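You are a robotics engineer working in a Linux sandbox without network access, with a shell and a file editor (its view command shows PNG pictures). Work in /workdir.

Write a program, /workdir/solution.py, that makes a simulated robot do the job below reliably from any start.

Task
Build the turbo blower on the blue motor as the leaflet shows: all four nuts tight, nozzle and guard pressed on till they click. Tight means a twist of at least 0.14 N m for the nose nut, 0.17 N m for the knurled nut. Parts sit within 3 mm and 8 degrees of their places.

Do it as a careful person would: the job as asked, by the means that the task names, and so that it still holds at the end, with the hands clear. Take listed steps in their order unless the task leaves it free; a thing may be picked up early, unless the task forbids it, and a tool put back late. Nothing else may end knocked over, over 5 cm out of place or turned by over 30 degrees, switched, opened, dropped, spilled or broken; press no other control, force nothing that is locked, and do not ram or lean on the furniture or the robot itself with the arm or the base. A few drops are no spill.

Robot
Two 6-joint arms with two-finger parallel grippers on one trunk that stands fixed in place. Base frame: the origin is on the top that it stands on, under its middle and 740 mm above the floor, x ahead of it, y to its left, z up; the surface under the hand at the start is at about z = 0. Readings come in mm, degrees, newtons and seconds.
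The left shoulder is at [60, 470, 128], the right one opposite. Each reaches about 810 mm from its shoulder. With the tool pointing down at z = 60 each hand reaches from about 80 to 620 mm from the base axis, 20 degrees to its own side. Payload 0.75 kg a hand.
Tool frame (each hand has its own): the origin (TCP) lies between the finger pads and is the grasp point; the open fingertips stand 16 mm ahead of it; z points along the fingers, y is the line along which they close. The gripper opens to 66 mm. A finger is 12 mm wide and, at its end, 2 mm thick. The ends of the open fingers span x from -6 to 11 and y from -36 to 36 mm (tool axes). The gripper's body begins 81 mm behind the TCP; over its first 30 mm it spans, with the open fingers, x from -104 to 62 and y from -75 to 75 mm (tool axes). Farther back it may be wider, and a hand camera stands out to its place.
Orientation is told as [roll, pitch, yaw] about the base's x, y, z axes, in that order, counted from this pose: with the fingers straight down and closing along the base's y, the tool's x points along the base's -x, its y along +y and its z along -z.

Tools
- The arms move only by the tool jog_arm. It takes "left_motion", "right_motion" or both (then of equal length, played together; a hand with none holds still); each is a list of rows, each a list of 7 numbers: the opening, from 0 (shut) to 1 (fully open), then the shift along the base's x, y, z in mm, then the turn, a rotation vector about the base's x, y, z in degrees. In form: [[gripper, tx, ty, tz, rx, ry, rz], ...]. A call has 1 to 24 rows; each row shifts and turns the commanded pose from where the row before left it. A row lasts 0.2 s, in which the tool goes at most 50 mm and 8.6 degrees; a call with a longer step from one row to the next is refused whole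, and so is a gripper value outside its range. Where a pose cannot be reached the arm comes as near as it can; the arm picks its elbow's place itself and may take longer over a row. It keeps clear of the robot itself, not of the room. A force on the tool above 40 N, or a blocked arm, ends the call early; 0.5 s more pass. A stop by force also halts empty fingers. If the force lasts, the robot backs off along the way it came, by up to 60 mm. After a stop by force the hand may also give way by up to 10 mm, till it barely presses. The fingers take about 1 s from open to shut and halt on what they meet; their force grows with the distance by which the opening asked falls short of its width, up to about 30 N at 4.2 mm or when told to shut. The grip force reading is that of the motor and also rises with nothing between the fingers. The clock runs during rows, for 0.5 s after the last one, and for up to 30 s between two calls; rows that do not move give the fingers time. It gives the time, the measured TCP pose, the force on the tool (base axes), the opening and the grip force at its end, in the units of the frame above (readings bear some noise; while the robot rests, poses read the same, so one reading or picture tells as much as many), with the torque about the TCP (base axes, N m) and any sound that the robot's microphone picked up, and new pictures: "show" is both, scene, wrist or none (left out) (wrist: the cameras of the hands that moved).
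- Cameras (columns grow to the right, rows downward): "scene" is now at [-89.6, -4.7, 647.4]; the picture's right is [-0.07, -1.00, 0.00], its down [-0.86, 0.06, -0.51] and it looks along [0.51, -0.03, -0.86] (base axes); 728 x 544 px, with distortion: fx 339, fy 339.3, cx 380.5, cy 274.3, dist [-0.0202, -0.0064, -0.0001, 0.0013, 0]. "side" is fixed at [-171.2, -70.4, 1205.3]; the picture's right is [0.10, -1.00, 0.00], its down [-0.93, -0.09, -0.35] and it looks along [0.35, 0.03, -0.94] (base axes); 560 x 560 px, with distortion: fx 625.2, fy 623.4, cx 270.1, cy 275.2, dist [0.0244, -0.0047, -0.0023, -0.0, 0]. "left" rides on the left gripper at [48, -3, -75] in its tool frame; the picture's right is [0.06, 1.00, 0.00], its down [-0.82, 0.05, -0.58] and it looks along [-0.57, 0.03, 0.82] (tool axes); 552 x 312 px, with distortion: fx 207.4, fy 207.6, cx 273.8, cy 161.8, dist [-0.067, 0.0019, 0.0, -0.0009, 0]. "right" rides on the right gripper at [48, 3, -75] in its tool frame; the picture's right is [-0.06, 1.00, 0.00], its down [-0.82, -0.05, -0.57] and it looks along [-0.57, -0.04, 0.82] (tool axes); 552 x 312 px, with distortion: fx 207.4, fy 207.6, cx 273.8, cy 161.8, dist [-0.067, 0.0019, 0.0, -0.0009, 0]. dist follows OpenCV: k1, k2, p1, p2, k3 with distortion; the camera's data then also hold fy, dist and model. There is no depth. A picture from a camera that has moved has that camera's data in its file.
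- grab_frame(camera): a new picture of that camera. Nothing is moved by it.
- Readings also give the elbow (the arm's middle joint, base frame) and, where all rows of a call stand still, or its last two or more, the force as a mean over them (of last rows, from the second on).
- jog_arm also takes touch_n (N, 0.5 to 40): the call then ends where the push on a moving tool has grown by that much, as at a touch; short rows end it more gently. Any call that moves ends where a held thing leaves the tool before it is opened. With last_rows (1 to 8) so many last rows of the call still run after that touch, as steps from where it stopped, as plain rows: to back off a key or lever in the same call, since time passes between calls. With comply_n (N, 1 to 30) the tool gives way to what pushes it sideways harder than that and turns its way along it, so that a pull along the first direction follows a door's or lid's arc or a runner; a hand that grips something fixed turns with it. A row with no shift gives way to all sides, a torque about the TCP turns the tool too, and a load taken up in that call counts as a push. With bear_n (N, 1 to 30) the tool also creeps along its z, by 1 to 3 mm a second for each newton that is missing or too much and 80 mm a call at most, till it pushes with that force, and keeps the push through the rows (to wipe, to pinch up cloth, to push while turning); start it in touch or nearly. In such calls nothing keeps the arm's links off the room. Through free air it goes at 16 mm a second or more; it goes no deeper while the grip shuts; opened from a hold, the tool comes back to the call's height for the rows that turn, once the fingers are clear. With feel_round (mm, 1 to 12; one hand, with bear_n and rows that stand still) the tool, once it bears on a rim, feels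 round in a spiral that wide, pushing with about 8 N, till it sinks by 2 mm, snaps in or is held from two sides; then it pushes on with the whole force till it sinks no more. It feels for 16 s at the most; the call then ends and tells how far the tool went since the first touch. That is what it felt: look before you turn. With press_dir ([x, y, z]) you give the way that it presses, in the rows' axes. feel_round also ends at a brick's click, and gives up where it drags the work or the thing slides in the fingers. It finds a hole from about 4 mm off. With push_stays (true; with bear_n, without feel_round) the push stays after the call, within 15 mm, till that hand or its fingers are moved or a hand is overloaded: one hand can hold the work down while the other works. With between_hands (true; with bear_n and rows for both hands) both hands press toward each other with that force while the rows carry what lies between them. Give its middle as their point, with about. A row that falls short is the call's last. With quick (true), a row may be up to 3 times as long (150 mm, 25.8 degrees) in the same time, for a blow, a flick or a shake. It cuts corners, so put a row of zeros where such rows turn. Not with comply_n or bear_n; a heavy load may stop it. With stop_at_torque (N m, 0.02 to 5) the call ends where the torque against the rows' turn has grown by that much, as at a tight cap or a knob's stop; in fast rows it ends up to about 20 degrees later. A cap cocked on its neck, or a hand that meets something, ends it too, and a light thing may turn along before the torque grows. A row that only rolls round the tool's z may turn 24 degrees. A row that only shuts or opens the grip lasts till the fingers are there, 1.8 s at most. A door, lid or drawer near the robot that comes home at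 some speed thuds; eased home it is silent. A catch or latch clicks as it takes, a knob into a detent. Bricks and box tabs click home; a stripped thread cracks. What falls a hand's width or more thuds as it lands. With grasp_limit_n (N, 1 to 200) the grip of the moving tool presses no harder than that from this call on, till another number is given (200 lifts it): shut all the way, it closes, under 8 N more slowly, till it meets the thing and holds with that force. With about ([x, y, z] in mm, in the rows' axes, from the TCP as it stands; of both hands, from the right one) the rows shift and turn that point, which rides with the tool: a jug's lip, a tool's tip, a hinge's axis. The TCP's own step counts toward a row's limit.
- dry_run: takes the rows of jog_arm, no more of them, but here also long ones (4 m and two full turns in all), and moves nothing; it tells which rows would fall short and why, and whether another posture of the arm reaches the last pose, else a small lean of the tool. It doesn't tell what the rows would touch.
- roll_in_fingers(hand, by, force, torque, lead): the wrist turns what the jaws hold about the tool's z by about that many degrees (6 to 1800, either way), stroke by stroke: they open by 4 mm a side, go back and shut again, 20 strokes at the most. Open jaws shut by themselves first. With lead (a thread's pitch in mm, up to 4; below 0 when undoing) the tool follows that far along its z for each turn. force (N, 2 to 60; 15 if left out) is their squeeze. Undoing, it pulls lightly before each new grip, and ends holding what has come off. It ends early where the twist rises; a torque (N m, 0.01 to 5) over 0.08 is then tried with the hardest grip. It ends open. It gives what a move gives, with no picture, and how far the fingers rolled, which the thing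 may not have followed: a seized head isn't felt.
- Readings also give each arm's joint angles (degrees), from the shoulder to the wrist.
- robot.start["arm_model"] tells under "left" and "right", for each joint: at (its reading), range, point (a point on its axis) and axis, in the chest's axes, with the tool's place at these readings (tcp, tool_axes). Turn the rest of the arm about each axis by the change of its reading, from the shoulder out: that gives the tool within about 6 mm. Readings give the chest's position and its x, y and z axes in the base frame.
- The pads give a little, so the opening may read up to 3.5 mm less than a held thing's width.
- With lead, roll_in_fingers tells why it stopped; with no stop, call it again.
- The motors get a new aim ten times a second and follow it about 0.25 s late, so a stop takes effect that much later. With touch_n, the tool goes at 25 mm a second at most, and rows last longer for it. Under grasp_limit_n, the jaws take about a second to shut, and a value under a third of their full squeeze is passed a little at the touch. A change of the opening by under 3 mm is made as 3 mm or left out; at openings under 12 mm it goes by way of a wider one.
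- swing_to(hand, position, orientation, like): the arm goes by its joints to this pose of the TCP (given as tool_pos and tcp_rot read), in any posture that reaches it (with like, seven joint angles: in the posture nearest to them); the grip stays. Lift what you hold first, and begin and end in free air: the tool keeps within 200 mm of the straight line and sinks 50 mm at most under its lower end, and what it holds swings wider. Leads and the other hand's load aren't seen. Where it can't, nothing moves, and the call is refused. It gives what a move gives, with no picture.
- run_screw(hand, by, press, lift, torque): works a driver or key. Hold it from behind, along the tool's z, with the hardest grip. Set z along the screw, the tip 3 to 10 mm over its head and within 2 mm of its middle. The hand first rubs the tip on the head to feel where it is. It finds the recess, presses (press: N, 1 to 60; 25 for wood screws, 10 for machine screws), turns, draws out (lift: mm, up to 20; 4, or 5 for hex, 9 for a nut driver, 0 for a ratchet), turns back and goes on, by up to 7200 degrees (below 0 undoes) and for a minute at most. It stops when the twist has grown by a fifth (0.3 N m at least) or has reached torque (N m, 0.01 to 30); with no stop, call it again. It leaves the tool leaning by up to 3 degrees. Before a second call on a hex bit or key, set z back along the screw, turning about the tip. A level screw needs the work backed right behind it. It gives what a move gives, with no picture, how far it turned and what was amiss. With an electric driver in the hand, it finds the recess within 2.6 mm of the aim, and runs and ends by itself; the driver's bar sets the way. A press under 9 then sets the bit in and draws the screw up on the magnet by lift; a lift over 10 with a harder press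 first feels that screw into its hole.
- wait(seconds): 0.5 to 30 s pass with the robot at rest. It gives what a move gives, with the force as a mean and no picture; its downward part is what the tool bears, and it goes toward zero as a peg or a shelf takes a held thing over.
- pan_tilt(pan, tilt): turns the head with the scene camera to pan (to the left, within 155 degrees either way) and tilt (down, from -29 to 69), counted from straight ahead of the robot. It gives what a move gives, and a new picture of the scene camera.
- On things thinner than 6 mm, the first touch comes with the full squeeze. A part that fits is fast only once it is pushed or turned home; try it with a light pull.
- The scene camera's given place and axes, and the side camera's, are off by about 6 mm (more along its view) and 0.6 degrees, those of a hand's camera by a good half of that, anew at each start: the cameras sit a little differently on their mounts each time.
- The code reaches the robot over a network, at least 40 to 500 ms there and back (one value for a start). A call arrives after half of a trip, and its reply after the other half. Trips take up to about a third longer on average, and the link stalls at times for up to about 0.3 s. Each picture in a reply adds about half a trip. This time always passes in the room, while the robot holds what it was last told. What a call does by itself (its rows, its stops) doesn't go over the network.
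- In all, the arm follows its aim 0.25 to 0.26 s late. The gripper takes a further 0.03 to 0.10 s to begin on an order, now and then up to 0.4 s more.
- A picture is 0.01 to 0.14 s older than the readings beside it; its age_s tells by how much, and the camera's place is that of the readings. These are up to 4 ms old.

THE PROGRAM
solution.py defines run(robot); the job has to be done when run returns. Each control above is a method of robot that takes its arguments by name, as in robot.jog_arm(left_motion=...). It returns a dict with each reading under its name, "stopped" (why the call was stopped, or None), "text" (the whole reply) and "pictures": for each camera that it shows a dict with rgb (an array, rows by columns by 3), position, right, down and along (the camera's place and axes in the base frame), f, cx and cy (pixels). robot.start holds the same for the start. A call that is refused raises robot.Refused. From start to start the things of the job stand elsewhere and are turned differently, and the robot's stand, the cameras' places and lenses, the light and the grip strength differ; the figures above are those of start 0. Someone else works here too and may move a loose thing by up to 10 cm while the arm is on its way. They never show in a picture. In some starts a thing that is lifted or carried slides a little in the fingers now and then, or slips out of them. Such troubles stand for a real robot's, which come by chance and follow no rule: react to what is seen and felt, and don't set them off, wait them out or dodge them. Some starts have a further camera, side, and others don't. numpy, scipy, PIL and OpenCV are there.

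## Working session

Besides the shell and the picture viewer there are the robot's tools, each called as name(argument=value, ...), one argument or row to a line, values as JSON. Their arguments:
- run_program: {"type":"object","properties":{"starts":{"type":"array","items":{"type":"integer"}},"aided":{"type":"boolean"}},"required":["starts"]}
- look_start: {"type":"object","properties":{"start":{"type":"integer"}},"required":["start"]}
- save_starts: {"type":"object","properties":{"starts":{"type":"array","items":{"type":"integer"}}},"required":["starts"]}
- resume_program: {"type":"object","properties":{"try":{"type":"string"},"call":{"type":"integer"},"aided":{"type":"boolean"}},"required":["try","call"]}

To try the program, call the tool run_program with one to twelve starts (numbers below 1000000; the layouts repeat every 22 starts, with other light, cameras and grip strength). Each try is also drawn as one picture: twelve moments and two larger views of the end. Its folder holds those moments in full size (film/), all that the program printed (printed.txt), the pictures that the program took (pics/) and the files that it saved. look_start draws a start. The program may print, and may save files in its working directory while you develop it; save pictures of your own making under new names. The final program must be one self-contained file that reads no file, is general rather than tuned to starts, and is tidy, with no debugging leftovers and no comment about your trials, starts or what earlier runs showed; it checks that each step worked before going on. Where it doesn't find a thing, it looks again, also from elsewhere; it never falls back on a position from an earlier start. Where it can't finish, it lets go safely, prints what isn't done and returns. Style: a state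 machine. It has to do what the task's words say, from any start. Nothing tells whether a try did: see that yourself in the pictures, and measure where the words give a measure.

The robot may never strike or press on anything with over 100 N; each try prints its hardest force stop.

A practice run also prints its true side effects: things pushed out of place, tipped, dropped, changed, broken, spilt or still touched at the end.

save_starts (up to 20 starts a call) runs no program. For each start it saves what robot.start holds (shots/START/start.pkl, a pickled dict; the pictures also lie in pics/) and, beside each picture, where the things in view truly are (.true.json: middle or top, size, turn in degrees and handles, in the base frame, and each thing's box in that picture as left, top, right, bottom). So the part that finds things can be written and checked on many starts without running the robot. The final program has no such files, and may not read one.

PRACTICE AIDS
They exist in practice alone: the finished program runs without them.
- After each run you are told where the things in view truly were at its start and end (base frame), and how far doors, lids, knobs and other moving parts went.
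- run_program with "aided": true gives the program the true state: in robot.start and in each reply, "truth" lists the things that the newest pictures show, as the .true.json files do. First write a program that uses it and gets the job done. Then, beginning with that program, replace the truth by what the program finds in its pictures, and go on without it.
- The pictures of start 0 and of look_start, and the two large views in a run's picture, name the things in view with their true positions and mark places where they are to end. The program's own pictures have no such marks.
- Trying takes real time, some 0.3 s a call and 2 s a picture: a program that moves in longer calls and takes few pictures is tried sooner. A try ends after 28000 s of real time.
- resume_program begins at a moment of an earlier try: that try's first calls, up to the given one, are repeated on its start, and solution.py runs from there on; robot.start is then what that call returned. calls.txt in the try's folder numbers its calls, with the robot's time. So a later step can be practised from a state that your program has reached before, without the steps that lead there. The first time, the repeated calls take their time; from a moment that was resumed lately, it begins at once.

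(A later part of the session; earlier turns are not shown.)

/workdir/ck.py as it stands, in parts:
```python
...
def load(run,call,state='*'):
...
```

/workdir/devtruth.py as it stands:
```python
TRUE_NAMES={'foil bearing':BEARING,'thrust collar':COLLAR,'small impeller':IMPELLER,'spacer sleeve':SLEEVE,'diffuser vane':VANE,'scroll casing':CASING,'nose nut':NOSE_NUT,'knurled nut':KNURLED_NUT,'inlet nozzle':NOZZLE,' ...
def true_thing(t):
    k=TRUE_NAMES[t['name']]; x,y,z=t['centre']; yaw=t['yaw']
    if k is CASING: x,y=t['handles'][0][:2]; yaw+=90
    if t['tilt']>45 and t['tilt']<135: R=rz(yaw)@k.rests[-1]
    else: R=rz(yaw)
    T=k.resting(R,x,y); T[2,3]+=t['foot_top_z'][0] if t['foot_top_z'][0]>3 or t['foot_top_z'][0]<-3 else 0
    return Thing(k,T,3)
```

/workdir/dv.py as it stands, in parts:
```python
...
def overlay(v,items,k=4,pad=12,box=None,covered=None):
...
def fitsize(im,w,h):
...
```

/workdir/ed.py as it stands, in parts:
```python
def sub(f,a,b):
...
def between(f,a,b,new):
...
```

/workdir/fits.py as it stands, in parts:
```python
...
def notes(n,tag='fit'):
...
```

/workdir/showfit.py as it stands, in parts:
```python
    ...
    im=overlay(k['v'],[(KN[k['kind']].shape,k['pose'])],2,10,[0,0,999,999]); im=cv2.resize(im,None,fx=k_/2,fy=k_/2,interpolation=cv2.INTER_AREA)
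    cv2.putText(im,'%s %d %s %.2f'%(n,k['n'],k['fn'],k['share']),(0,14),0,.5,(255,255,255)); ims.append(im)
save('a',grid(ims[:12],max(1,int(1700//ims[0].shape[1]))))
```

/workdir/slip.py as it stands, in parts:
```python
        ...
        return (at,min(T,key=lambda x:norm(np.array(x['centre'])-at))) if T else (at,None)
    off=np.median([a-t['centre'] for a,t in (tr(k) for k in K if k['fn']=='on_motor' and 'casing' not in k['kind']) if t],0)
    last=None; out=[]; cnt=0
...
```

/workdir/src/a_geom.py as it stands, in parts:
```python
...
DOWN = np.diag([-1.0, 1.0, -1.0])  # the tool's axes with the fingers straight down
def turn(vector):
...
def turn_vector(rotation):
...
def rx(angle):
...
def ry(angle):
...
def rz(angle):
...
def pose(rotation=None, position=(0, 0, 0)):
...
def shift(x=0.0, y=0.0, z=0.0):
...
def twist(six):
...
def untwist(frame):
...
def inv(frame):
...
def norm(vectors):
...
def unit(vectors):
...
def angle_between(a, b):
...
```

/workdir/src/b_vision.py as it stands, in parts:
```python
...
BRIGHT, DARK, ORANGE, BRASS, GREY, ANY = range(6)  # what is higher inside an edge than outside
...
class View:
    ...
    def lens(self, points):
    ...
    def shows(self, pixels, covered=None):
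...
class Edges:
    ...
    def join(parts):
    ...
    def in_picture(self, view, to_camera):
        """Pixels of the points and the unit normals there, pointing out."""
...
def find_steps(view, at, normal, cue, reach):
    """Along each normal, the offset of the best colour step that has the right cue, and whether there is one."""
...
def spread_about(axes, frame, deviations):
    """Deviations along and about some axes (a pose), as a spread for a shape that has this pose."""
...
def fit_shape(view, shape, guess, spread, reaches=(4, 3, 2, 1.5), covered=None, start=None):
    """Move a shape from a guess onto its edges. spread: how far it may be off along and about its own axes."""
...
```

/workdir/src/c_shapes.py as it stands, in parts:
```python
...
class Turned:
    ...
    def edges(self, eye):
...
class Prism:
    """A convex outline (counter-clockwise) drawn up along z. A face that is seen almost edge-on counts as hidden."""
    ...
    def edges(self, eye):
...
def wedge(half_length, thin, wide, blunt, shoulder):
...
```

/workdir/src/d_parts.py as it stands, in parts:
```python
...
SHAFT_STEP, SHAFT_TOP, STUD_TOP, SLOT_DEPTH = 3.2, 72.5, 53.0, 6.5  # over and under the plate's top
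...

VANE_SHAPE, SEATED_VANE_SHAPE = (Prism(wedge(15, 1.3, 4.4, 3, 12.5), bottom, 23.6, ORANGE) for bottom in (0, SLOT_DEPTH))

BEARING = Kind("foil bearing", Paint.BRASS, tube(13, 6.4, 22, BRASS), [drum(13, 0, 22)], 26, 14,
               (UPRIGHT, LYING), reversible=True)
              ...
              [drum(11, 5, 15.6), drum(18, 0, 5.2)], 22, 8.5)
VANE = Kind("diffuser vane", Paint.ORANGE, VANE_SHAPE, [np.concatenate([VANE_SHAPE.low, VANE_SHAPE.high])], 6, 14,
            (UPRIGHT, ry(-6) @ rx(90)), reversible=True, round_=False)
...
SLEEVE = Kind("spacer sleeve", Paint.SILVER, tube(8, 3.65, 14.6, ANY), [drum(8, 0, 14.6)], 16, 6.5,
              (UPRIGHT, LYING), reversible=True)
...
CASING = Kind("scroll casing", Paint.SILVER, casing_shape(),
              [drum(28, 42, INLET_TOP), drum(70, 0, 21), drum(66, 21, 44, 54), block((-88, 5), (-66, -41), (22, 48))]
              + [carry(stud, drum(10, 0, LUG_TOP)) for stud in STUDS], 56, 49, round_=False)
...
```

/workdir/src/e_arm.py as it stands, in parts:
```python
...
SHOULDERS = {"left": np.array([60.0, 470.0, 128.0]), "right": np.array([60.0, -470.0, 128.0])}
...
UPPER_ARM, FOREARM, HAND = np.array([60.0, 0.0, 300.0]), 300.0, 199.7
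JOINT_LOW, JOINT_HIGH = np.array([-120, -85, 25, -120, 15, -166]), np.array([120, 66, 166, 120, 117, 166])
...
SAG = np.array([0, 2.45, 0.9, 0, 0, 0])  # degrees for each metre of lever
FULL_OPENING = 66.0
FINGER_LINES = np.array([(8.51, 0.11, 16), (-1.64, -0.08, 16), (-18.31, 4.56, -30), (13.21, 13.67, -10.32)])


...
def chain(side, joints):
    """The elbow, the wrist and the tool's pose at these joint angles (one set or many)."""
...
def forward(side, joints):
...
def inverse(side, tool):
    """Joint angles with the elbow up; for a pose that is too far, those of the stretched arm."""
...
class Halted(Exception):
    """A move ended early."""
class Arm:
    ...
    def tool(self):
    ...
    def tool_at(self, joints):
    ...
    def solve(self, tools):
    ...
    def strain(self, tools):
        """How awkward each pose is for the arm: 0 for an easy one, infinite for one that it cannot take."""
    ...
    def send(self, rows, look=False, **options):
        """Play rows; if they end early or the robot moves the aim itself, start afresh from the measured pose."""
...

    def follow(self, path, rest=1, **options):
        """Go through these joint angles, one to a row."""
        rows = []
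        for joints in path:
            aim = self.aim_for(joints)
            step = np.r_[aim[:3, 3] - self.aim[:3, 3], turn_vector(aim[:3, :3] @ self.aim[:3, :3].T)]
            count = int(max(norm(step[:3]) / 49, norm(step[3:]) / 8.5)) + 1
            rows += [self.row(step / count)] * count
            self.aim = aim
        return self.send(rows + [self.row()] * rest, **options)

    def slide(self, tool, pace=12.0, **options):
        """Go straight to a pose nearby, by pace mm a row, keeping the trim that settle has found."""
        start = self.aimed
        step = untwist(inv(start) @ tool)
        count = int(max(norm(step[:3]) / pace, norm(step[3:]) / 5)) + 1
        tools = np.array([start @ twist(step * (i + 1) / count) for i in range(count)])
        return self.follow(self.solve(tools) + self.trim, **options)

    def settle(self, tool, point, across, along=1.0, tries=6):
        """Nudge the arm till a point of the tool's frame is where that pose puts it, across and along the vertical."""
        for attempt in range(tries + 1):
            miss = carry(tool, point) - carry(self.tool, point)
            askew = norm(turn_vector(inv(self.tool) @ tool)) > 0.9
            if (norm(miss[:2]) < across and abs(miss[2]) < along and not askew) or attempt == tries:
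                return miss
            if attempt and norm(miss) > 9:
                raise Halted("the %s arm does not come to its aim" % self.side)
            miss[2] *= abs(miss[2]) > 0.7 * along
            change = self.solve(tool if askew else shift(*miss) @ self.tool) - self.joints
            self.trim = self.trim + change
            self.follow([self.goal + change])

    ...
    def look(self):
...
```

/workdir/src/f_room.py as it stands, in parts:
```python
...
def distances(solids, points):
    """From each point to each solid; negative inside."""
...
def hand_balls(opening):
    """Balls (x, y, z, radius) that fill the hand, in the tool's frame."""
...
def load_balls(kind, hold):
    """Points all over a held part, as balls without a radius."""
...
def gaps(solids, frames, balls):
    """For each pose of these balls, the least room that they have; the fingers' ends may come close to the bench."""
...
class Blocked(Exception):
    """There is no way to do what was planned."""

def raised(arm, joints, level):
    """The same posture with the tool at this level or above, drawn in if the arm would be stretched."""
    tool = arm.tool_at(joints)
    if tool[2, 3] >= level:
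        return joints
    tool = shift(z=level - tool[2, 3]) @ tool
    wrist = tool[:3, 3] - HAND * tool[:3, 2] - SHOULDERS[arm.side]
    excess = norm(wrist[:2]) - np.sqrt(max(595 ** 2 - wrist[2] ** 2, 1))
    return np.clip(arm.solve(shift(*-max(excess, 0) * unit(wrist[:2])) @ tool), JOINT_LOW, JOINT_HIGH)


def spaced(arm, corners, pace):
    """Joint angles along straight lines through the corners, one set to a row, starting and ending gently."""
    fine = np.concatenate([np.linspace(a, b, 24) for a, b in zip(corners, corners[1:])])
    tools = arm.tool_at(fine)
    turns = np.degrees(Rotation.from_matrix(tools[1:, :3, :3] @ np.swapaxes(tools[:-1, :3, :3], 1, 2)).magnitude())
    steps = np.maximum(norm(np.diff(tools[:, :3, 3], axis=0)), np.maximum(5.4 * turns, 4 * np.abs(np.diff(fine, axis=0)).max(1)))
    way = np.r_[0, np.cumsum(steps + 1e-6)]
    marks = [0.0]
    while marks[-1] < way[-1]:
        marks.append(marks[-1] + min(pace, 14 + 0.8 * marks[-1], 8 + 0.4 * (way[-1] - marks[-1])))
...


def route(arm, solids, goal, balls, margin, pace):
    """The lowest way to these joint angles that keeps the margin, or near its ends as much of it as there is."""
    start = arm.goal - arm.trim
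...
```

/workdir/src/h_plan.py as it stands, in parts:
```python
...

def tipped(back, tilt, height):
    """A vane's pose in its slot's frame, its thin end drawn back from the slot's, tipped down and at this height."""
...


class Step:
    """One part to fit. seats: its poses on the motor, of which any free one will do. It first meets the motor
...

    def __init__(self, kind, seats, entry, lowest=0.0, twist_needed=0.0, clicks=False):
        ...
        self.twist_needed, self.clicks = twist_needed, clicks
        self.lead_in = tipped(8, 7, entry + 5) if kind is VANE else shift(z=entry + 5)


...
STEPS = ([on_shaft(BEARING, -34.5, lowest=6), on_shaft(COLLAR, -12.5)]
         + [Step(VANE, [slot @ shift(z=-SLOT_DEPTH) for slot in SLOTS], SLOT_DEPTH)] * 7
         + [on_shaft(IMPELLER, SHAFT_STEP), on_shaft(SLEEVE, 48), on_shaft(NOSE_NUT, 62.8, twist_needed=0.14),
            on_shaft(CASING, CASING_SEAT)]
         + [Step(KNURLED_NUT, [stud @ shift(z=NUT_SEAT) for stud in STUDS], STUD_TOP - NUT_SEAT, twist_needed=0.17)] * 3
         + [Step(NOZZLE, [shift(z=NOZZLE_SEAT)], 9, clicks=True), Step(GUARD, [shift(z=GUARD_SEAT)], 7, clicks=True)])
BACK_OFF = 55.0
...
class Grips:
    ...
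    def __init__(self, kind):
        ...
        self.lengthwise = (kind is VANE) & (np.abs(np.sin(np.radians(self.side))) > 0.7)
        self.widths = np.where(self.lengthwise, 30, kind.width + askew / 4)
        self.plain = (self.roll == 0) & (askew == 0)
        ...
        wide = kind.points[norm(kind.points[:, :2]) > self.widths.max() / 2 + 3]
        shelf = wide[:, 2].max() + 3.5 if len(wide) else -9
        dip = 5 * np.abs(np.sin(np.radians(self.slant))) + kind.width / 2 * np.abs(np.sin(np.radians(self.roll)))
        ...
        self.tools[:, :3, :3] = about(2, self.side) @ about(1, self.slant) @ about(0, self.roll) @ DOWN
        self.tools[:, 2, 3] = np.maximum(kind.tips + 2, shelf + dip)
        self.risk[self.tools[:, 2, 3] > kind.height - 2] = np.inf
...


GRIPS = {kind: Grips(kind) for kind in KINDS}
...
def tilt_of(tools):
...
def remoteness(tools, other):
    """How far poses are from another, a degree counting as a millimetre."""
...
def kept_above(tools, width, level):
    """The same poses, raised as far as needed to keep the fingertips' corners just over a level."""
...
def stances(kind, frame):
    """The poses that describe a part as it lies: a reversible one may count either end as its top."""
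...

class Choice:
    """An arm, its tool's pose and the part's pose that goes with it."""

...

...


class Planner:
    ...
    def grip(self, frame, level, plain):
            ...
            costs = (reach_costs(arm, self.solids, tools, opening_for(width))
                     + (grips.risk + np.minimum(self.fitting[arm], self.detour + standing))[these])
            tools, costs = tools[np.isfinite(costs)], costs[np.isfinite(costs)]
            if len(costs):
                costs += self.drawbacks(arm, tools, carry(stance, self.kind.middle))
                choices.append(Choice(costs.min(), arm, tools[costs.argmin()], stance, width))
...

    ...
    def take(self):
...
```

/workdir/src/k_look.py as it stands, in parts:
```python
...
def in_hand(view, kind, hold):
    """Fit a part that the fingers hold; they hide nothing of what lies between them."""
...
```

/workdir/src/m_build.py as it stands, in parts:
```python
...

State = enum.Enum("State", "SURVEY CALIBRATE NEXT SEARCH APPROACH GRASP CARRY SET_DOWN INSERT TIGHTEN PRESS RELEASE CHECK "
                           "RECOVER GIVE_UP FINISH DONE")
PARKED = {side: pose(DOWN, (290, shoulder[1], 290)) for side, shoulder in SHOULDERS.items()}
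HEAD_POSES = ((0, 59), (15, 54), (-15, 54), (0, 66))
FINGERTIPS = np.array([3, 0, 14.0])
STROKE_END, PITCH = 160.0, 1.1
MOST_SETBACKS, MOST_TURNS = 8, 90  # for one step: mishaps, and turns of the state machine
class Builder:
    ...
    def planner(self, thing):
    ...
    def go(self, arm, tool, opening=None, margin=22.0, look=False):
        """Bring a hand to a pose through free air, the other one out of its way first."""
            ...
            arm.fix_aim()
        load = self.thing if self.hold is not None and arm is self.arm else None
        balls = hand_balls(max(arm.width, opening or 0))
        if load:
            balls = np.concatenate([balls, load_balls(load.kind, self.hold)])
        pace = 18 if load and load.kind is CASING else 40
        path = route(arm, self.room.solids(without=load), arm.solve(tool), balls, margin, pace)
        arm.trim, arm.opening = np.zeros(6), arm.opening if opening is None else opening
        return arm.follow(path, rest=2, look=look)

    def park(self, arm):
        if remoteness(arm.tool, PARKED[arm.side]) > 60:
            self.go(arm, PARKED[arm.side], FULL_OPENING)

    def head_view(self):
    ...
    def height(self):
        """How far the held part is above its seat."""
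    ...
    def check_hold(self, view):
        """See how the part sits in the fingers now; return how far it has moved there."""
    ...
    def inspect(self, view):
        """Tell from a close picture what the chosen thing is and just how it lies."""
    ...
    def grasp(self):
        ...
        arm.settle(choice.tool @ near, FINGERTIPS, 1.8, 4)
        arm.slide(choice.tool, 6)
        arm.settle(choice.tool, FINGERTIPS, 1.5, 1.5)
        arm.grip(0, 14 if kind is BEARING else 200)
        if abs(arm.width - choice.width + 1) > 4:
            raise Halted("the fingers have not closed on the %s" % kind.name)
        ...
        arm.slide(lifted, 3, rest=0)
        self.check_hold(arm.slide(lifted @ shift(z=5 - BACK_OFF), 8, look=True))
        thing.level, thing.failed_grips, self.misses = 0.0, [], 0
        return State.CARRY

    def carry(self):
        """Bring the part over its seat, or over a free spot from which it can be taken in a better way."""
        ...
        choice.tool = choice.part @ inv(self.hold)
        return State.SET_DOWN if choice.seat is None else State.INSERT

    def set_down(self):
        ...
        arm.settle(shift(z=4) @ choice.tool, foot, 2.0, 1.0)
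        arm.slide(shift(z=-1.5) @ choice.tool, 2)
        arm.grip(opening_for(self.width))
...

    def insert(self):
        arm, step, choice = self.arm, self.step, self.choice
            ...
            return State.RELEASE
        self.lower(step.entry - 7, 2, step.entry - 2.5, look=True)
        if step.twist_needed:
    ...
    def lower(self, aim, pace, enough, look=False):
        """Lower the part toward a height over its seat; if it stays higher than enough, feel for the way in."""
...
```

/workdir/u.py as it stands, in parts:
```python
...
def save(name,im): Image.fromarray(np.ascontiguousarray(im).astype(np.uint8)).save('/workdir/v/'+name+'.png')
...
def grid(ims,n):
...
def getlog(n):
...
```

```bash
cd /workdir && cat > stiff.py <<'E'
from dv import *
np.set_printoptions(precision=2,suppress=True,linewidth=200)
def jac(side,q):
    T=forward(side,q); J=[]
    for e in np.eye(6):
        U=forward(side,q+1e-3*e); J.append(np.r_[(U[:3,3]-T[:3,3])/1000,np.radians(turn_vector(U[:3,:3]@T[:3,:3].T))]/np.radians(1e-3))
    return np.array(J)
for s in range(8):
  D={'left':[],'right':[]}; aim={}
  for e in getlog('25_%d'%s):
    if 'r' not in e: continue
    kw,r=e['kw'],e['r']
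    for side in D:
        if e['name']=='swing_to' and kw['hand']==side:
            a,b,c=kw['orientation']; aim[side]=pose(rz(c)@ry(b)@rx(a)@DOWN,kw['position'])
        elif side+'_motion' in kw and side in aim:
            if r['stopped'] or 'bear_n' in kw or 'out of reach' in r['text']: del aim[side]; continue
            for row in kw[side+'_motion']: aim[side]=pose(turn(row[4:])@aim[side][:3,:3],aim[side][:3,3]+row[1:4])
            a,b,c=r[side+'_tcp_rot']; q=inverse(side,pose(rz(c)@ry(b)@rx(a)@DOWN,r[side+'_tool_pos'])); J=jac(side,q)
            el,_,T=chain(side,q); re=[norm((p-SHOULDERS[side])[:2])/1000 for p in(T[:3,3],el)]
            D[side].append(np.r_[inverse(side,aim[side])-q,-J@np.r_[r[side+'_contact_force'],r[side+'_torque']],re[0],re[0]-np.sign(q[1]+11.3)*re[1]])
  for side,d in D.items():
    d=np.array(d); out=[]
    for j in range(6):
        A=np.c_[np.radians(d[:,j]),np.ones(len(d))]
        if j in(1,2): A=np.c_[A,d[:,11+j]]
        x=np.linalg.lstsq(A,d[:,6+j],rcond=None)[0]; out.append('%.0f(%.2f)'%(x[0],np.std(A@x-d[:,6+j])/np.std(d[:,6+j]))+(' %.1f %.1f'%tuple(x[1:]) if j in(1,2) else ''))
    print(s,side[0],len(d),' | '.join(out))
E
python stiff.py
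```

```text
0 l 317 48(0.94) | 48(0.92) 0.1 1.1 | 208(0.78) -1.2 12.7 | -5(1.00) | -101(0.96) | 2(0.96)
0 r 483 40(0.95) | 34(0.96) -0.6 3.0 | 215(0.79) -2.7 16.0 | 12(0.98) | -101(0.97) | 6(0.77)
1 l 215 78(0.95) | 46(0.96) 0.0 2.2 | 316(0.67) -0.3 7.7 | -9(0.99) | -186(0.94) | 2(0.95)
1 r 105 162(0.83) | 88(0.83) -0.2 5.0 | 216(0.79) 1.8 -1.5 | 3(1.00) | -28(1.00) | 5(0.87)
2 l 466 93(0.84) | 74(0.84) -0.6 5.1 | 317(0.62) 1.4 2.1 | 15(0.97) | -97(0.97) | 6(0.79)
2 r 252 56(0.96) | 33(0.97) -0.2 2.1 | 292(0.76) 0.5 6.1 | 2(1.00) | -126(0.96) | 6(0.78)
3 l 578 62(0.94) | 49(0.92) -0.1 2.4 | 270(0.71) -0.3 9.0 | 2(1.00) | -90(0.97) | 6(0.80)
3 r 178 16(0.99) | 40(0.95) 1.0 -0.4 | 203(0.78) -3.8 17.1 | -9(0.99) | -99(0.97) | 5(0.84)
4 l 476 74(0.88) | 71(0.88) 0.2 3.6 | 315(0.73) 0.4 5.1 | 17(0.98) | -54(0.99) | 4(0.92)
4 r 304 68(0.89) | 53(0.93) -0.4 4.0 | 230(0.79) -1.7 14.7 | 3(1.00) | -70(0.98) | 6(0.83)
5 l 310 139(0.63) | 104(0.72) 0.5 3.1 | 326(0.49) -1.3 12.4 | 59(0.68) | -58(0.98) | 8(0.73)
5 r 146 106(0.81) | 60(0.87) 1.3 0.3 | 190(0.84) -0.4 5.8 | 5(1.00) | -18(1.00) | 3(0.87)
6 l 114 -6(1.00) | 42(0.95) 0.4 0.2 | 305(0.67) 1.0 -0.2 | -6(1.00) | -100(0.97) | 2(0.94)
6 r 270 86(0.81) | 122(0.67) 1.1 3.0 | 307(0.62) 1.9 -0.4 | 35(0.91) | -0(1.00) | 3(0.95)
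7 l 468 54(0.92) | 89(0.80) -0.8 6.5 | 289(0.67) -0.3 6.5 | 7(1.00) | -51(0.99) | 5(0.86)
7 r 64 -0(1.00) | 44(0.93) -0.7 2.8 | 342(0.71) 3.9 -6.3 | 1(1.00) | -58(0.99) | 5(0.90)
```

```bash
cd /workdir && python - <<'E'
from u import *
for run in('25_2','25_3'):
  for e in getlog(run):
    if 'r' in e and e['n']>715 and e['r'].get('pictures'):
        for t in e['r'].get('truth',[]):
            if 'inlet' in t['name'] and t['centre'][2]>140: print(run,e['n'],t['name'],t['centre'],t['foot_top_z'],t['tilt'])
E
ls runs/025_start2 | grep -v ck_; python - <<'E'
from u import *
e=[e for e in getlog('25_3') if 'r' in e and e['r'].get('truth')][-1]
print(e['r']['truth'][0]); print([t['name'] for t in e['r']['truth']])
E
```

```text
25_2 717 inlet nozzle [271.0, 48.0, 184.0] [166.0, 202.0] 0
25_2 724 inlet nozzle [270.0, 48.0, 172.0] [154.0, 190.0] 1
25_2 725 inlet nozzle [271.0, 51.0, 164.0] [146.0, 182.0] 1
25_2 740 inlet nozzle [270.0, 50.0, 164.0] [146.0, 181.0] 0
25_2 741 inlet nozzle [270.0, 50.0, 164.0] [146.0, 181.0] 0
25_2 743 inlet nozzle [270.0, 50.0, 164.0] [146.0, 181.0] 0
25_2 744 inlet nozzle [270.0, 50.0, 164.0] [146.0, 181.0] 0
25_2 750 inlet nozzle [270.0, 50.0, 164.0] [146.0, 181.0] 0
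25_2 752 inlet nozzle [270.0, 50.0, 164.0] [146.0, 181.0] 0
25_2 762 inlet nozzle [270.0, 50.0, 164.0] [146.0, 181.0] 0
25_2 763 inlet nozzle [270.0, 50.0, 164.0] [146.0, 181.0] 0
25_2 767 inlet nozzle [270.0, 50.0, 164.0] [146.0, 181.0] 0
25_2 769 inlet nozzle [270.0, 50.0, 164.0] [146.0, 181.0] 0
25_2 774 inlet nozzle [270.0, 50.0, 164.0] [146.0, 181.0] 0
25_2 775 inlet nozzle [271.0, 50.0, 163.0] [145.0, 180.0] 0
25_2 779 inlet nozzle [271.0, 50.0, 163.0] [145.0, 180.0] 0
calls.txt
film
film.png
log.pkl
pics
printed.txt
solution.py
trace.txt
{'name': 'foil bearing', 'centre': [320.0, 50.0, 59.0], 'size': [26.0, 26.0, 22.0], 'yaw': 125.0, 'tilt': 0, 'foot_top_z': [48.0, 70.0]}
['foil bearing', 'thrust collar', 'small impeller', 'spacer sleeve', 'diffuser vane', 'diffuser vane', 'diffuser vane', 'diffuser vane', 'diffuser vane', 'diffuser vane', 'diffuser vane', 'scroll casing', 'nose nut', 'knurled nut', 'knurled nut', 'knurled nut']
```

```bash
cd /workdir && cat > t2.py <<'E'
from fits import *
ims=[]
for run in ('25_3','25_1'):
  for k in notes(run):
    if 'vane' in k['kind'] and k['fn'] in sys.argv[1].split(','):
        sh=SEATED_VANE_SHAPE if k['fn']=='on_motor' else VANE_SHAPE
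        im=fitsize(overlay(k['v'],[(sh,k['pose'])],8,8),400,400); cv2.putText(im,'%d %s %.2f'%(k['n'],k['fn'],k['share']),(0,14),0,.5,(255,255,255)); ims.append(im)
save('a',grid(ims[:12],4))
E
python t2.py on_motor,sharpen
```

```text
(no output)
```

View /workdir/v/a.png

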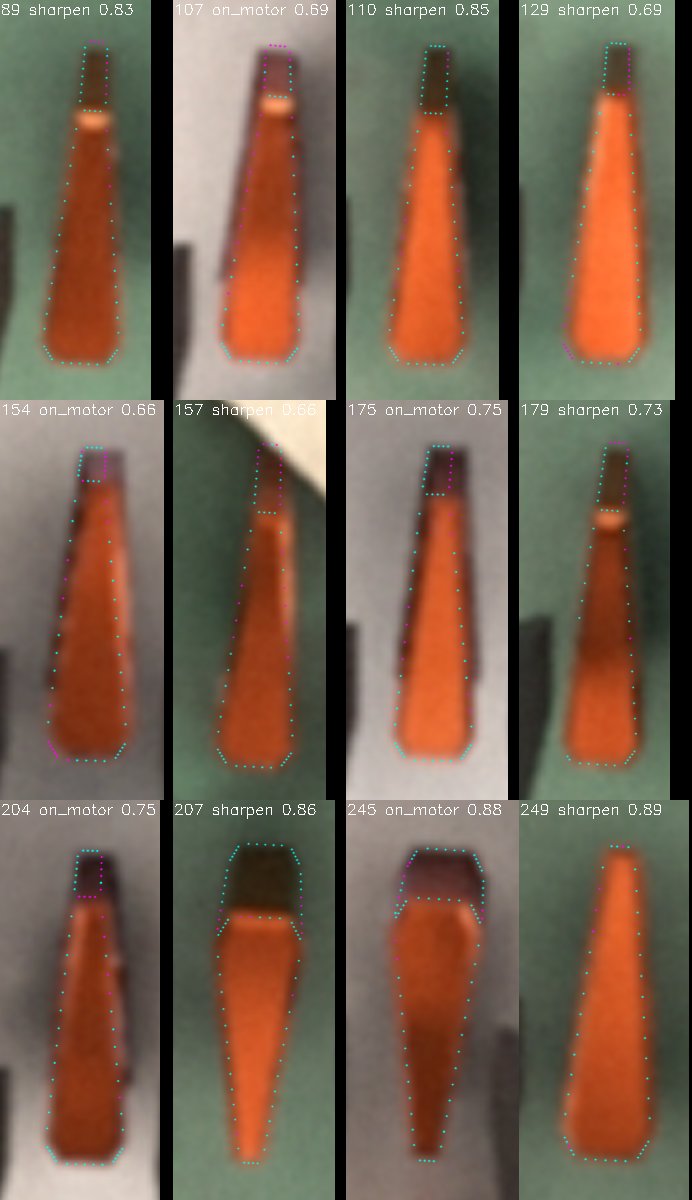

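```bash
cd /workdir && cat > t3.py <<'E'
from fits import *
K=[k for run in ('25_3','25_1','25_2','25_5','25_6') for k in notes(run) if 'vane' in k['kind'] and k['fn'] in('sharpen','examine') and k['share']>.55]
print(len(K),[t['size'] for t in K[0]['truth'] if 'vane' in t['name']][:1]); K=K[::2]
p=np.array([15,1.3,4.4,3,12.5,23.6]); mk=lambda p:Prism(wedge(*p[:5]),0,p[5],ORANGE)
for it in range(4):
    H=np.zeros((6,6)); g=np.zeros(6); sh=[]
    for k in K:
        v=k['v']; f=fit_shape(v,mk(p),k['pose'],spread_about(shift(*carry(k['pose'],VANE.middle)),k['pose'],(2,2,.8,.3,.3,6)),(2,1.5,1.5)); k['pose']=f.pose; sh.append(f.share)
        tc=inv(v.pose)@f.pose; eye=inv(tc)[:3,3]; e=mk(p).edges(eye); at,n=e.in_picture(v,tc); o,ok=find_steps(v,at,n,e.cue,2.5); ok&=v.shows(at)
        try: A=np.array([((v.lens(carry(tc,mk(p+1e-3*d).edges(eye).points))-at)*n).sum(1) for d in np.eye(6)]).T/1e-3
        except ValueError: continue
        B=np.array([((v.lens(carry(f.pose*0+inv(v.pose)@shift(*carry(f.pose,VANE.middle))@twist(1e-3*d)@shift(*-carry(f.pose,VANE.middle))@f.pose,e.points))-at)*n).sum(1) for d in np.eye(6)[[0,1,5]]]).T/1e-3
        w=np.sqrt(ok/(1+(o/1.2)**2)**2); A*=w[:,None]; B*=w[:,None]; o=o*w
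        P=np.eye(len(o))-B@np.linalg.pinv(B); H+=A.T@P@A; g+=A.T@P@o
    p=p+np.linalg.solve(H+np.eye(6)*5,g); print(np.round(np.mean(sh),3),p.round(2))
E
python t3.py
```

```text
206 [[30.0, 9.0, 24.0]]
0.781 [14.97  1.41  4.33  2.99 12.34 23.54]
0.793 [14.95  1.48  4.29  2.99 12.23 23.51]
0.809 [14.93  1.52  4.27  2.99 12.19 23.49]
0.817 [14.91  1.54  4.26  3.01 12.12 23.47]
```

```bash
cd /workdir && cp -r src src_025 && cat ed.py && python - <<'E'
from ed import *
sub('src/d_parts.py','wedge(15, 1.3, 4.4, 3, 12.5)','wedge(15, 1.55, 4.3, 3, 12.2)')
E
cat > exp_lie.py <<'E'
class Dev(Builder):
    def stop(s): return False
    def one(s):
        thing=s.thing; G=GRIPS[VANE]; arm=s.arms[0]; s.arm=arm
        trials=[(sl,over,sq) for over,sq in ((4,200),(4,10),(0,10),(8,10),(4,5)) for sl in (0,30,45)]
        s.inspect(s.go(arm,s.planner(thing).take().tool@shift(z=-BACK_OFF),42,look=True))
        for sl,over,sq in trials:
            best=None
            for st in stances(VANE,thing.pose):
                T=st@G.tools[G.lengthwise&G.plain]; T=kept_above(T,30,0); c=arm.strain(T)+abs(tilt_of(T)-max(sl,6))/3
                if best is None or c.min()<best[0]: best=(c.min(),T[c.argmin()])
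            T=best[1]
            ok=s.inspect(s.go(arm,T@shift(z=-45),40,look=True)); before=thing.middle
            best=None
            for st in stances(VANE,thing.pose):
                U=kept_above(st@G.tools[G.lengthwise&G.plain],30,0); c=remoteness(U,T)
                if best is None or c.min()<best[0]: best=(c.min(),U[c.argmin()])
            T=best[1]
            arm.slide(shift(z=14)@T,8); arm.settle(shift(z=14)@T,FINGERTIPS,1.5,3); arm.slide(shift(z=-over)@T,4)
            z0=(arm.tool-T)[:3,3]
            arm.grip(0,sq); w=arm.width; z1=(arm.tool-T)[:3,3]
            if w>20: arm.grip(0,200)
            w2=arm.width
            if w2>20: arm.slide(shift(z=15)@T,4); w3=arm.width; arm.slide(T,4)
            else: w3=0
            print('RES tilt %.0f over %d sq %d'%(tilt_of(T),over,sq),ok,z0,z1,'w',w,w2,w3)
            arm.grip(40,200); arm.slide(T@shift(z=-45),8); s.inspect(arm.look())
        return State.DONE
E
python build.py from=25_5:223 exp=exp_lie
```

```text
def sub(f,a,b):
    f='/workdir/'+f; s=open(f).read(); assert s.count(a)==1,(f,s.count(a),a); open(f,'w').write(s.replace(a,b))
def between(f,a,b,new):
    f='/workdir/'+f; s=open(f).read(); i=s.index(a); j=s.index(b,i+1) if b else len(s); open(f,'w').write(s[:i]+new+s[j:])
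/workdir/runs/025_start5/ck_0223_APPROACH.pkl
```

resume_program(
  try="runs/025_start5",
  call=223,
  aided=true,
)

```text
start 5: the program ran to its end; ended at 601 s after 32 calls; force stops 2, the hardest at 40 N; side effects: none; picture: runs/026_start5/film.png
truly, at the start (base frame, mm): foil bearing middle [219.0, 409.0, 11.0], turned 39.0 degrees; thrust collar middle [121.0, 98.0, 8.0], turned 174.0 degrees; small impeller middle [208.0, 188.0, 23.0], turned 108.0 degrees; spacer sleeve middle [445.0, 306.0, 8.0], turned 74.0 degrees; diffuser vane middle [226.0, 106.0, 12.0], turned -55.0 degrees; diffuser vane middle [282.0, 470.0, 12.0], turned 79.0 degrees; diffuser vane middle [386.0, 430.0, 3.0], turned -124.0 degrees; diffuser vane middle [434.0, 139.0, 12.0], turned 76.0 degrees; diffuser vane middle [446.0, 185.0, 12.0], turned -86.0 degrees; diffuser vane middle [420.0, -6.0, 12.0], turned 89.0 degrees; diffuser vane middle [430.0, -75.0, 12.0], turned -170.0 degrees; scroll casing middle [427.0, -431.0, 35.0], turned -86.0 degrees; nose nut middle [188.0, -415.0, 10.0], turned 59.0 degrees; knurled nut middle [222.0, 54.0, 9.0], turned 152.0 degrees; knurled nut middle [162.0, -240.0, 9.0], turned 98.0 degrees; knurled nut middle [467.0, -16.0, 9.0], turned 15.0 degrees
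truly, at the end (base frame, mm): foil bearing middle [320.0, 0.0, 62.0], turned 135.0 degrees; thrust collar middle [320.0, 0.0, 80.0], turned 173.0 degrees; small impeller middle [208.0, 188.0, 23.0], turned 108.0 degrees; spacer sleeve middle [445.0, 306.0, 8.0], turned 74.0 degrees; diffuser vane middle [320.0, -52.0, 88.0], turned -31.0 degrees; diffuser vane middle [280.0, -32.0, 88.0], turned -81.0 degrees; diffuser vane middle [378.0, 437.0, 3.0], turned -109.0 degrees; diffuser vane middle [298.0, 47.0, 88.0], turned 176.0 degrees; diffuser vane middle [278.0, 10.0, 87.0], turned -138.0 degrees; diffuser vane middle [420.0, -6.0, 12.0], turned 89.0 degrees; diffuser vane middle [361.0, -32.0, 88.0], turned 22.0 degrees; scroll casing middle [427.0, -431.0, 35.0], turned -86.0 degrees; nose nut middle [188.0, -415.0, 10.0], turned 59.0 degrees; knurled nut middle [222.0, 54.0, 9.0], turned 152.0 degrees; knurled nut middle [162.0, -240.0, 9.0], turned 98.0 degrees; knurled nut middle [467.0, -16.0, 9.0], turned 15.0 degrees
Traceback (most recent call last):
  File "solution.py", line 2148, in _s
    try: return _send(arm,rows,look,**o)
                ~~~~~^^^^^^^^^^^^^^^^^^^
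  File "solution.py", line 688, in send
    raise Halted(reason)
<run_path>.Halted: stopped in row 5 (left hand): the held thing left the tool; the commanded pose is now the measured one
end APPROACH left 11 built 7 calls 255 [] 0
```

```bash
cd /workdir && grep 'RES\|stopped' runs/026_start5/trace.txt | sed 's/  */ /g' | cut -c1-200; tail -22 runs/026_start5/trace.txt | head -14| sed 's/  */ /g' | cut -c1-170
```

```text
RES tilt 6 over 4 sq 200 True [-1.6 -0.7 0.3] [ 1.3 3.3 -0.2] w 28.9 28.9 28.9
RES tilt 30 over 4 sq 200 True [ 1.8 -0.1 0.8] [3.6 1.9 0.6] w 28.9 28.9 28.9
 #255 l rows 6 w 0.0 gf 25 F [-5. 3. 1.] at [402. 422. 26.] stopped in row 5 (left hand): the held thing left the tool 
<run_path>.Halted: stopped in row 5 (left hand): the held thing left the tool; the commanded pose is now the measured one
 #253 l rows 3 w 28.9 gf 33 F [ 7. -7. 22.] at [400. 418. 16.] 
 #254 l rows 3 w 28.9 gf 34 F [ 6. -6. 22.] at [400. 418. 16.] 
 #255 l rows 6 w 0.0 gf 25 F [-5. 3. 1.] at [402. 422. 26.] stopped in row 5 (left hand): the held thing left the tool 
Traceback (most recent call last):
 File "solution.py", line 2172, in run
 n=b.setbacks; b.state=b.one() if hasattr(b,'one') else b.advance()
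 ~~~~~^^
 File "solution.py", line 2084, in one
 if w2>20: arm.slide(shift(z=15)@T,4); w3=arm.width; arm.slide(T,4)
 ~~~~~~~~~^^^^^^^^^^^^^^^^^
 File "solution.py", line 721, in slide
 return self.follow(self.solve(tools) + self.trim, **options)
 ~~~~~~~~~~~^^^^^^^^^^^^^^^^^^^^^^^^^^^^^^^^^^^^^^^^^^
 File "solution.py", line 713, in follow
```

```bash
cd /workdir && python - <<'E'
from ed import *
sub('exp_lie.py',"for over,sq in ((4,200),(4,10),(0,10),(8,10),(4,5)) for sl in (0,30,45)","for over,sq in ((4,10),(8,10),(4,200),(8,200),(4,5),(1,10)) for sl in (30,40,50)")
sub('exp_lie.py',"            if w2>20: arm.slide(shift(z=15)@T,4); w3=arm.width; arm.slide(T,4)\n            else: w3=0","            w3=0\n            try:\n                if w2>20: arm.slide(shift(z=20)@T,4); arm.slide(shift(z=20)@T@twist([0,0,0,0,0,15]),4); w3=arm.width; arm.slide(T,4)\n            except Halted: pass")
sub('exp_lie.py',"if w>20: arm.grip(0,200)","")
E
python build.py from=25_5:223 exp=exp_lie
```

```text
/workdir/runs/025_start5/ck_0223_APPROACH.pkl
```

resume_program(
  try="runs/025_start5",
  call=223,
  aided=true,
)

```text
start 5: the program ran to its end; ended at 669 s after 59 calls; force stops 1, the hardest at 40 N; side effects: none; picture: runs/027_start5/film.png
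truly, at the start (base frame, mm): foil bearing middle [219.0, 409.0, 11.0], turned 39.0 degrees; thrust collar middle [121.0, 98.0, 8.0], turned 174.0 degrees; small impeller middle [208.0, 188.0, 23.0], turned 108.0 degrees; spacer sleeve middle [445.0, 306.0, 8.0], turned 74.0 degrees; diffuser vane middle [226.0, 106.0, 12.0], turned -55.0 degrees; diffuser vane middle [282.0, 470.0, 12.0], turned 79.0 degrees; diffuser vane middle [386.0, 430.0, 3.0], turned -124.0 degrees; diffuser vane middle [434.0, 139.0, 12.0], turned 76.0 degrees; diffuser vane middle [446.0, 185.0, 12.0], turned -86.0 degrees; diffuser vane middle [420.0, -6.0, 12.0], turned 89.0 degrees; diffuser vane middle [430.0, -75.0, 12.0], turned -170.0 degrees; scroll casing middle [427.0, -431.0, 35.0], turned -86.0 degrees; nose nut middle [188.0, -415.0, 10.0], turned 59.0 degrees; knurled nut middle [222.0, 54.0, 9.0], turned 152.0 degrees; knurled nut middle [162.0, -240.0, 9.0], turned 98.0 degrees; knurled nut middle [467.0, -16.0, 9.0], turned 15.0 degrees
truly, at the end (base frame, mm): foil bearing middle [320.0, 0.0, 62.0], turned 135.0 degrees; thrust collar middle [320.0, 0.0, 80.0], turned 173.0 degrees; small impeller middle [208.0, 188.0, 23.0], turned 108.0 degrees; spacer sleeve middle [445.0, 306.0, 8.0], turned 74.0 degrees; diffuser vane middle [320.0, -52.0, 88.0], turned -31.0 degrees; diffuser vane middle [280.0, -32.0, 88.0], turned -81.0 degrees; diffuser vane middle [384.0, 433.0, 3.0], turned -135.0 degrees; diffuser vane middle [298.0, 47.0, 88.0], turned 176.0 degrees; diffuser vane middle [278.0, 10.0, 87.0], turned -138.0 degrees; diffuser vane middle [420.0, -6.0, 12.0], turned 89.0 degrees; diffuser vane middle [361.0, -32.0, 88.0], turned 22.0 degrees; scroll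 casing middle [427.0, -431.0, 35.0], turned -86.0 degrees; nose nut middle [188.0, -415.0, 10.0], turned 59.0 degrees; knurled nut middle [222.0, 54.0, 9.0], turned 152.0 degrees; knurled nut middle [162.0, -240.0, 9.0], turned 98.0 degrees; knurled nut middle [467.0, -16.0, 9.0], turned 15.0 degrees
Traceback (most recent call last):
  File "solution.py", line 2150, in _s
    try: return _send(arm,rows,look,**o)
                ~~~~~^^^^^^^^^^^^^^^^^^^
  File "solution.py", line 688, in send
    raise Halted(reason)
<run_path>.Halted: stopped in row 7 (left hand): the force on the tool passed its limit at 40 N (the readings are from after the stop); the commanded pose is now the measured one
end APPROACH left 11 built 7 calls 282 [] 0
```

```bash
cd /workdir && grep 'RES\|stopped' runs/027_start5/trace.txt | sed 's/  */ /g' | cut -c1-200
```

```text
RES tilt 30 over 4 sq 10 True [ 0.6 -1.1 0.8] [3. 2.4 0.3] w 29.6 29.6 29.3
RES tilt 40 over 4 sq 10 True [ 1.2 -0.3 0.9] [3.3 2.4 0.5] w 29.3 29.3 29.3
RES tilt 51 over 4 sq 10 True [1.1 1.5 7.2] [1.1 1.6 6.9] w 0.0 0.0 0
 #261 l rows 8 w 7.2 gf 0 F [-6. -2. -2.] at [380. 437. 40.] stopped in row 8 (left hand): the held thing left the tool 
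RES tilt 30 over 8 sq 10 True [ 1.9 -0.2 0.7] [4.4 3.2 0.3] w 29.3 29.3 0
RES tilt 40 over 8 sq 10 True [1.2 1. 0.7] [4.2 3.7 0. ] w 29.3 29.3 29.3
 #282 l rows 7 w 39.9 gf 0 F [-2. -2. -1.] at [382. 442. 19.] stopped in row 7 (left hand): the force on the tool passed its limit at 40 N (the readings are from after the stop) 
<run_path>.Halted: stopped in row 7 (left hand): the force on the tool passed its limit at 40 N (the readings are from after the stop); the commanded pose is now the measured one
```

```bash
cd /workdir && python - <<'E'
from ed import *
# --- vane grips and lead-in
between('src/h_plan.py','def tipped(','class Step:','''def tipped(back, height, tilt, yaw=0.0, aside=0.0):
    """A vane's pose in its slot's frame: its thin end drawn back from the slot's, at this height and tipped down."""
    return shift(back - 15, aside, height) @ pose(rz(yaw) @ ry(-tilt)) @ shift(15)


''')
sub('src/h_plan.py',"tipped(8, 7, entry + 5)","tipped(11, entry + 5, 8)")
sub('src/h_plan.py',"self.widths = np.where(self.lengthwise, 30, kind.width + askew / 4)","self.widths = np.where(self.lengthwise, 30, kind.width + askew / 5)")
sub('src/h_plan.py',"shelf = wide[:, 2].max() + 3.5 if len(wide) else -9","shelf = SLOT_DEPTH + 3.5 if kind is VANE else wide[:, 2].max() + 3.5 if len(wide) else -9")
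sub('src/h_plan.py',"        self.tools[:, 2, 3] = np.maximum(","        self.tools[:, 0, 3] = 5 * (kind is VANE) * ~self.lengthwise  # by its thick end, which is the last to go into a slot\n        self.tools[:, 2, 3] = np.maximum(")
sub('src/h_plan.py',"""                     + (grips.risk + np.minimum(self.fitting[arm], self.detour + standing))[these])
""","""                     + (grips.risk + np.minimum(self.fitting[arm], self.detour + standing))[these])
            if self.kind is VANE and stance[2, 2] < 0.7:
                costs += (tilt_of(tools) / 22) ** 2  # slanted fingertips get little of its thin end
""")
sub('src/d_parts.py',"VANE_SHAPE.high])], 6, 14,","VANE_SHAPE.high])], 8, 12,")
# --- opening on the way
sub('src/e_arm.py','''    def follow(self, path, rest=1, **options):
        """Go through these joint angles, one to a row."""
        rows = []
        for joints in path:
''','''    def follow(self, path, rest=1, openings=None, **options):
        """Go through these joint angles, one to a row."""
        rows = []
        for joints, self.opening in zip(path, [self.opening] * len(path) if openings is None else openings):
''')
# --- routes
between('src/f_room.py','def raised(','def spaced(','''def raised(arm, joints, level, aside=(0, 0)):
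    """The same posture with the tool at this level or above, drawn in if the arm would be stretched."""
    tool = arm.tool_at(joints)
    if tool[2, 3] >= level and not any(aside):
        return joints
    tool = shift(*aside, max(level - tool[2, 3], 0)) @ tool
    wrist = tool[:3, 3] - HAND * tool[:3, 2] - SHOULDERS[arm.side]
    excess = norm(wrist[:2]) - np.sqrt(max(595 ** 2 - wrist[2] ** 2, 1))
    return np.clip(arm.solve(shift(*-max(excess, 0) * unit(wrist[:2])) @ tool), JOINT_LOW, JOINT_HIGH)


''')
between('src/f_room.py','def route(',None,'''def ways(arm, start, goal):
    """The corners of ways between two postures: up, across and down at rising levels, and then roundabout ones."""
    for level in (0, 70, 110, 150, 190, 230, 270, 320):
        yield [start, raised(arm, start, level), raised(arm, goal, level), goal]
    random = np.random.default_rng(0)
    for spread in np.linspace(25, 90, 50):
        level, aside = random.uniform(160, 320), random.normal(0, spread, (2, 2)) * random.choice((0, 1, 1), (2, 1))
        yield [start, raised(arm, start, level, aside[0]), raised(arm, goal, level, aside[1]), goal]


def route(arm, solids, goal, balls, margin, pace):
    """The first way to these joint angles that keeps the margin, or near its ends as much of it as there is."""
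    best, most = None, -np.inf
    for number, corners in enumerate(ways(arm, arm.goal - arm.trim, goal)):
        elbow, wrist, tools = chain(arm.side, spaced(arm, corners, 12) + arm.offsets)
        forearm = elbow + (wrist - elbow) * np.linspace(0.1, 0.9, 5)[:, None, None]
        gap = np.minimum(gaps(solids, tools, balls), distances(solids, forearm).min((0, 2)) - 36)
        from_ends = [norm(tools[:, :3, 3] - tools[end, :3, 3]) for end in (0, -1)]
        needed = np.minimum(margin, np.minimum(gap[0] + 0.1 * from_ends[0], gap[-1] + 0.1 * from_ends[1]) - 3)
        spare = (gap - needed).min()
        if spare > most and (spare >= 0 or gap.min() > min(gap[0], gap[-1], 6) - 2):
            best, most = corners, spare
        if most >= (0 if number < 7 else -5):
            break
    if best is None:
        raise Blocked("no clear way for the %s arm" % arm.side)
    return spaced(arm, best, pace)[1:]
''')
between('src/m_build.py','        load = self.thing if self.hold','    def park(','''        load = self.thing if self.hold is not None and arm is self.arm else None
        opening = arm.opening if opening is None else opening
        solids, balls = self.room.solids(without=load), hand_balls(arm.width if load else min(arm.width, opening))
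        if load:
            balls = np.concatenate([balls, load_balls(load.kind, self.hold)])
        path = route(arm, solids, arm.solve(tool), balls, margin, 18 if load and load.kind is CASING else 40)
        path = np.concatenate([[arm.goal - arm.trim] * (3 if opening < arm.opening - 9 else 1), path, path[-1:]])
        room = gaps(solids, arm.tool_at(path), hand_balls(opening))
        cramped = np.logical_or.accumulate(room[::-1] < min(10, room[-1] - 1))[::-1]  # the fingers open after the last tight spot
        arm.trim = np.zeros(6)
        return arm.follow(path, openings=np.where(cramped, min(opening, arm.opening), opening), look=look)

''')
between('src/m_build.py','        arm.slide(choice.tool, 6)\n','        if abs(arm.width - choice.width','''        squeeze = 14 if kind is BEARING else 200
        if kind is VANE and not thing.upright:
            arm.slide(shift(z=4) @ choice.tool, 6)
            arm.settle(shift(z=4) @ choice.tool, FINGERTIPS, 1.5, 2.5)
            touching, arm.opening, arm.squeeze = [arm.row()] * 5, 0, squeeze
            arm.send(touching + [arm.row()] * 3, bear_n=2, press_dir=[0, 0, -1])
        else:
            arm.slide(choice.tool, 6)
            arm.settle(choice.tool, FINGERTIPS, 1.5, 1.5, tries=3)
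            arm.grip(0, squeeze)
''')
sub('src/m_build.py','''        self.check_hold(arm.slide(lifted @ shift(z=5 - BACK_OFF), 8, look=True))
''','''        view = arm.slide(lifted @ shift(z=5 - BACK_OFF), 8, look=True)
        if remoteness(self.hold, squared(kind, self.hold)) > 4:
            self.hold = max(self.hold, squared(kind, self.hold), key=lambda hold: in_hand(view, kind, hold).share)
        self.check_hold(view)
''')
sub('src/h_plan.py','class Choice:','''def squared(kind, hold):
    """The pose in the fingers of a part that has turned till it lies flat against their pads."""
    across = hold[1, :3]
    flat = unit(across * (1, 1, 0)) if kind is not VANE else np.sign(across) * (np.abs(across) == np.abs(across).max())
    axis = hold[:3, :3] @ unit(np.cross(flat, across))
    return shift(*FINGERTIPS) @ pose(turn(axis * angle_between(flat, across))) @ shift(*-FINGERTIPS) @ hold


class Choice:''')
sub('src/m_build.py','FINGERTIPS = np.array([3, 0, 14.0])\n','')
sub('src/e_arm.py','FULL_OPENING = 66.0\n','FULL_OPENING = 66.0\nFINGERTIPS = np.array([3, 0, 14.0])  # in the tool\'s frame\n')
sub('src/m_build.py',"return State.SET_DOWN if choice.seat is None else State.INSERT","return State.SET_DOWN if choice.seat is None else State.SLOT if self.thing.kind is VANE else State.INSERT")
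sub('src/m_build.py',"SET_DOWN INSERT TIGHTEN PRESS RELEASE CHECK \"\n                           \"RECOVER","SET_DOWN SLOT INSERT TIGHTEN PRESS RELEASE \"\n                           \"CHECK RECOVER")
between('src/m_build.py','    def insert(self):','        self.lower(step.entry - 7','''    def slot(self):
        """Dip a vane's thin end into its slot, slide it to the slot's end, and swing the thick end till it drops in."""
        arm, seat = self.arm, self.choice.part
        self.misses += 1
        for _ in range(2):
            lead_in = seat @ self.step.lead_in @ inv(self.hold)
            arm.slide(lead_in, 5)
            arm.settle(lead_in, carry(self.hold, (-15, 0, 0)), 0.9, 2.5)
            for stretch in VANE_WAY:
                arm.slide([seat @ tipped(*stop) @ inv(self.hold) for stop in stretch], 2.5)
            if self.height() < 2:
                return State.RELEASE
            beside = [(2, 12, 0), (2, 12, 0, 0, 7), (2, SLOT_DEPTH - 3, 0, 0, 7), (2, 14, 0, 0, 7)]  # levels it in the fingers
            self.check_hold(arm.slide([seat @ tipped(*stop) @ inv(self.hold) for stop in beside], 3, look=True))
        raise Halted("the vane does not go into its slot")

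    def insert(self):
        arm, step, choice = self.arm, self.step, self.choice
        lead_in = choice.part @ step.lead_in @ inv(self.hold)
        arm.snapped = False
        self.misses += 1
        arm.slide(lead_in, 5)
        arm.settle(lead_in, self.hold[:3, 3], 0.7, 3.5)
''')
sub('src/m_build.py',"STROKE_END, PITCH","""VANE_WAY = ([(11, 2.5, 8)], [(11, 2, 8, 0, 2), (11, 2, 8, 0, -2), (11, 2, 8)], [(-2, 0.5, 8)],
            [(-2, 0, 7, 4), (-2, 0, 7, -4), (-2, 0, 7)], [(-1, -2, 0)], [(-1, -2, 0, 3), (-1, -2, 0, -3), (0, -2, 0)])
STROKE_END, PITCH""")
between('src/e_arm.py','    def slide(','    def settle(','''    def slide(self, stops, pace=12.0, **options):
        """Go straight to a pose nearby, or through several, by pace mm a row, keeping the trim that settle has found."""
        tools = [self.aimed]
        for stop in np.reshape(stops, (-1, 4, 4)):
            start, step = tools[-1], untwist(inv(tools[-1]) @ stop)
            count = int(max(norm(step[:3]) / pace, norm(step[3:]) / 5)) + 1
            tools += [start @ twist(step * (i + 1) / count) for i in range(count)]
        return self.follow(self.solve(np.array(tools[1:])) + self.trim, **options)

''')
sub('src/m_build.py',"arm.slide(shift(z=-1.5) @ choice.tool, 2)","arm.slide(shift(z=-2) @ choice.tool, 2)")
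E
cat > exp_vane.py <<'E'
class Dev(Builder):
    def __init__(s,robot):
        super().__init__(robot); s.steps=[x for x in STEPS if x.kind is VANE]
    def stop(s): return False
E
cat > t4.py <<'E'
from dv import *
np.set_printoptions(precision=1,suppress=True)
G=GRIPS[VANE]; i=np.flatnonzero((G.roll==12)&(G.side==20)&(G.slant==20))[0]; h=inv(G.tools[i]); print(h[1,:3],squared(VANE,h)[1,:3],remoteness(h,squared(VANE,h)))
G=GRIPS[SLEEVE]; i=np.flatnonzero((G.roll==12)&(G.side==30)&(G.slant==20))[0]; h=inv(G.tools[i]); print(h[1,:3],squared(SLEEVE,h)[1,:3],remoteness(h,squared(SLEEVE,h)))
i=np.flatnonzero((G.roll==0)&(G.side==30)&(G.slant==20))[0]; h=inv(G.tools[i]); print(h[1,:3],squared(SLEEVE,h)[1,:3],remoteness(h,squared(SLEEVE,h)))
E
python t4.py; python build.py exp=exp_vane
```

```text
[-0.3  0.9  0.2] [-0.  1.  0.] 20.772474001406373
[-0.4  0.9  0.2] [-0.4  0.9  0. ] 12.935248983280625
[-0.5  0.9  0. ] [-0.5  0.9  0. ] 1.2074182697257333e-06
```

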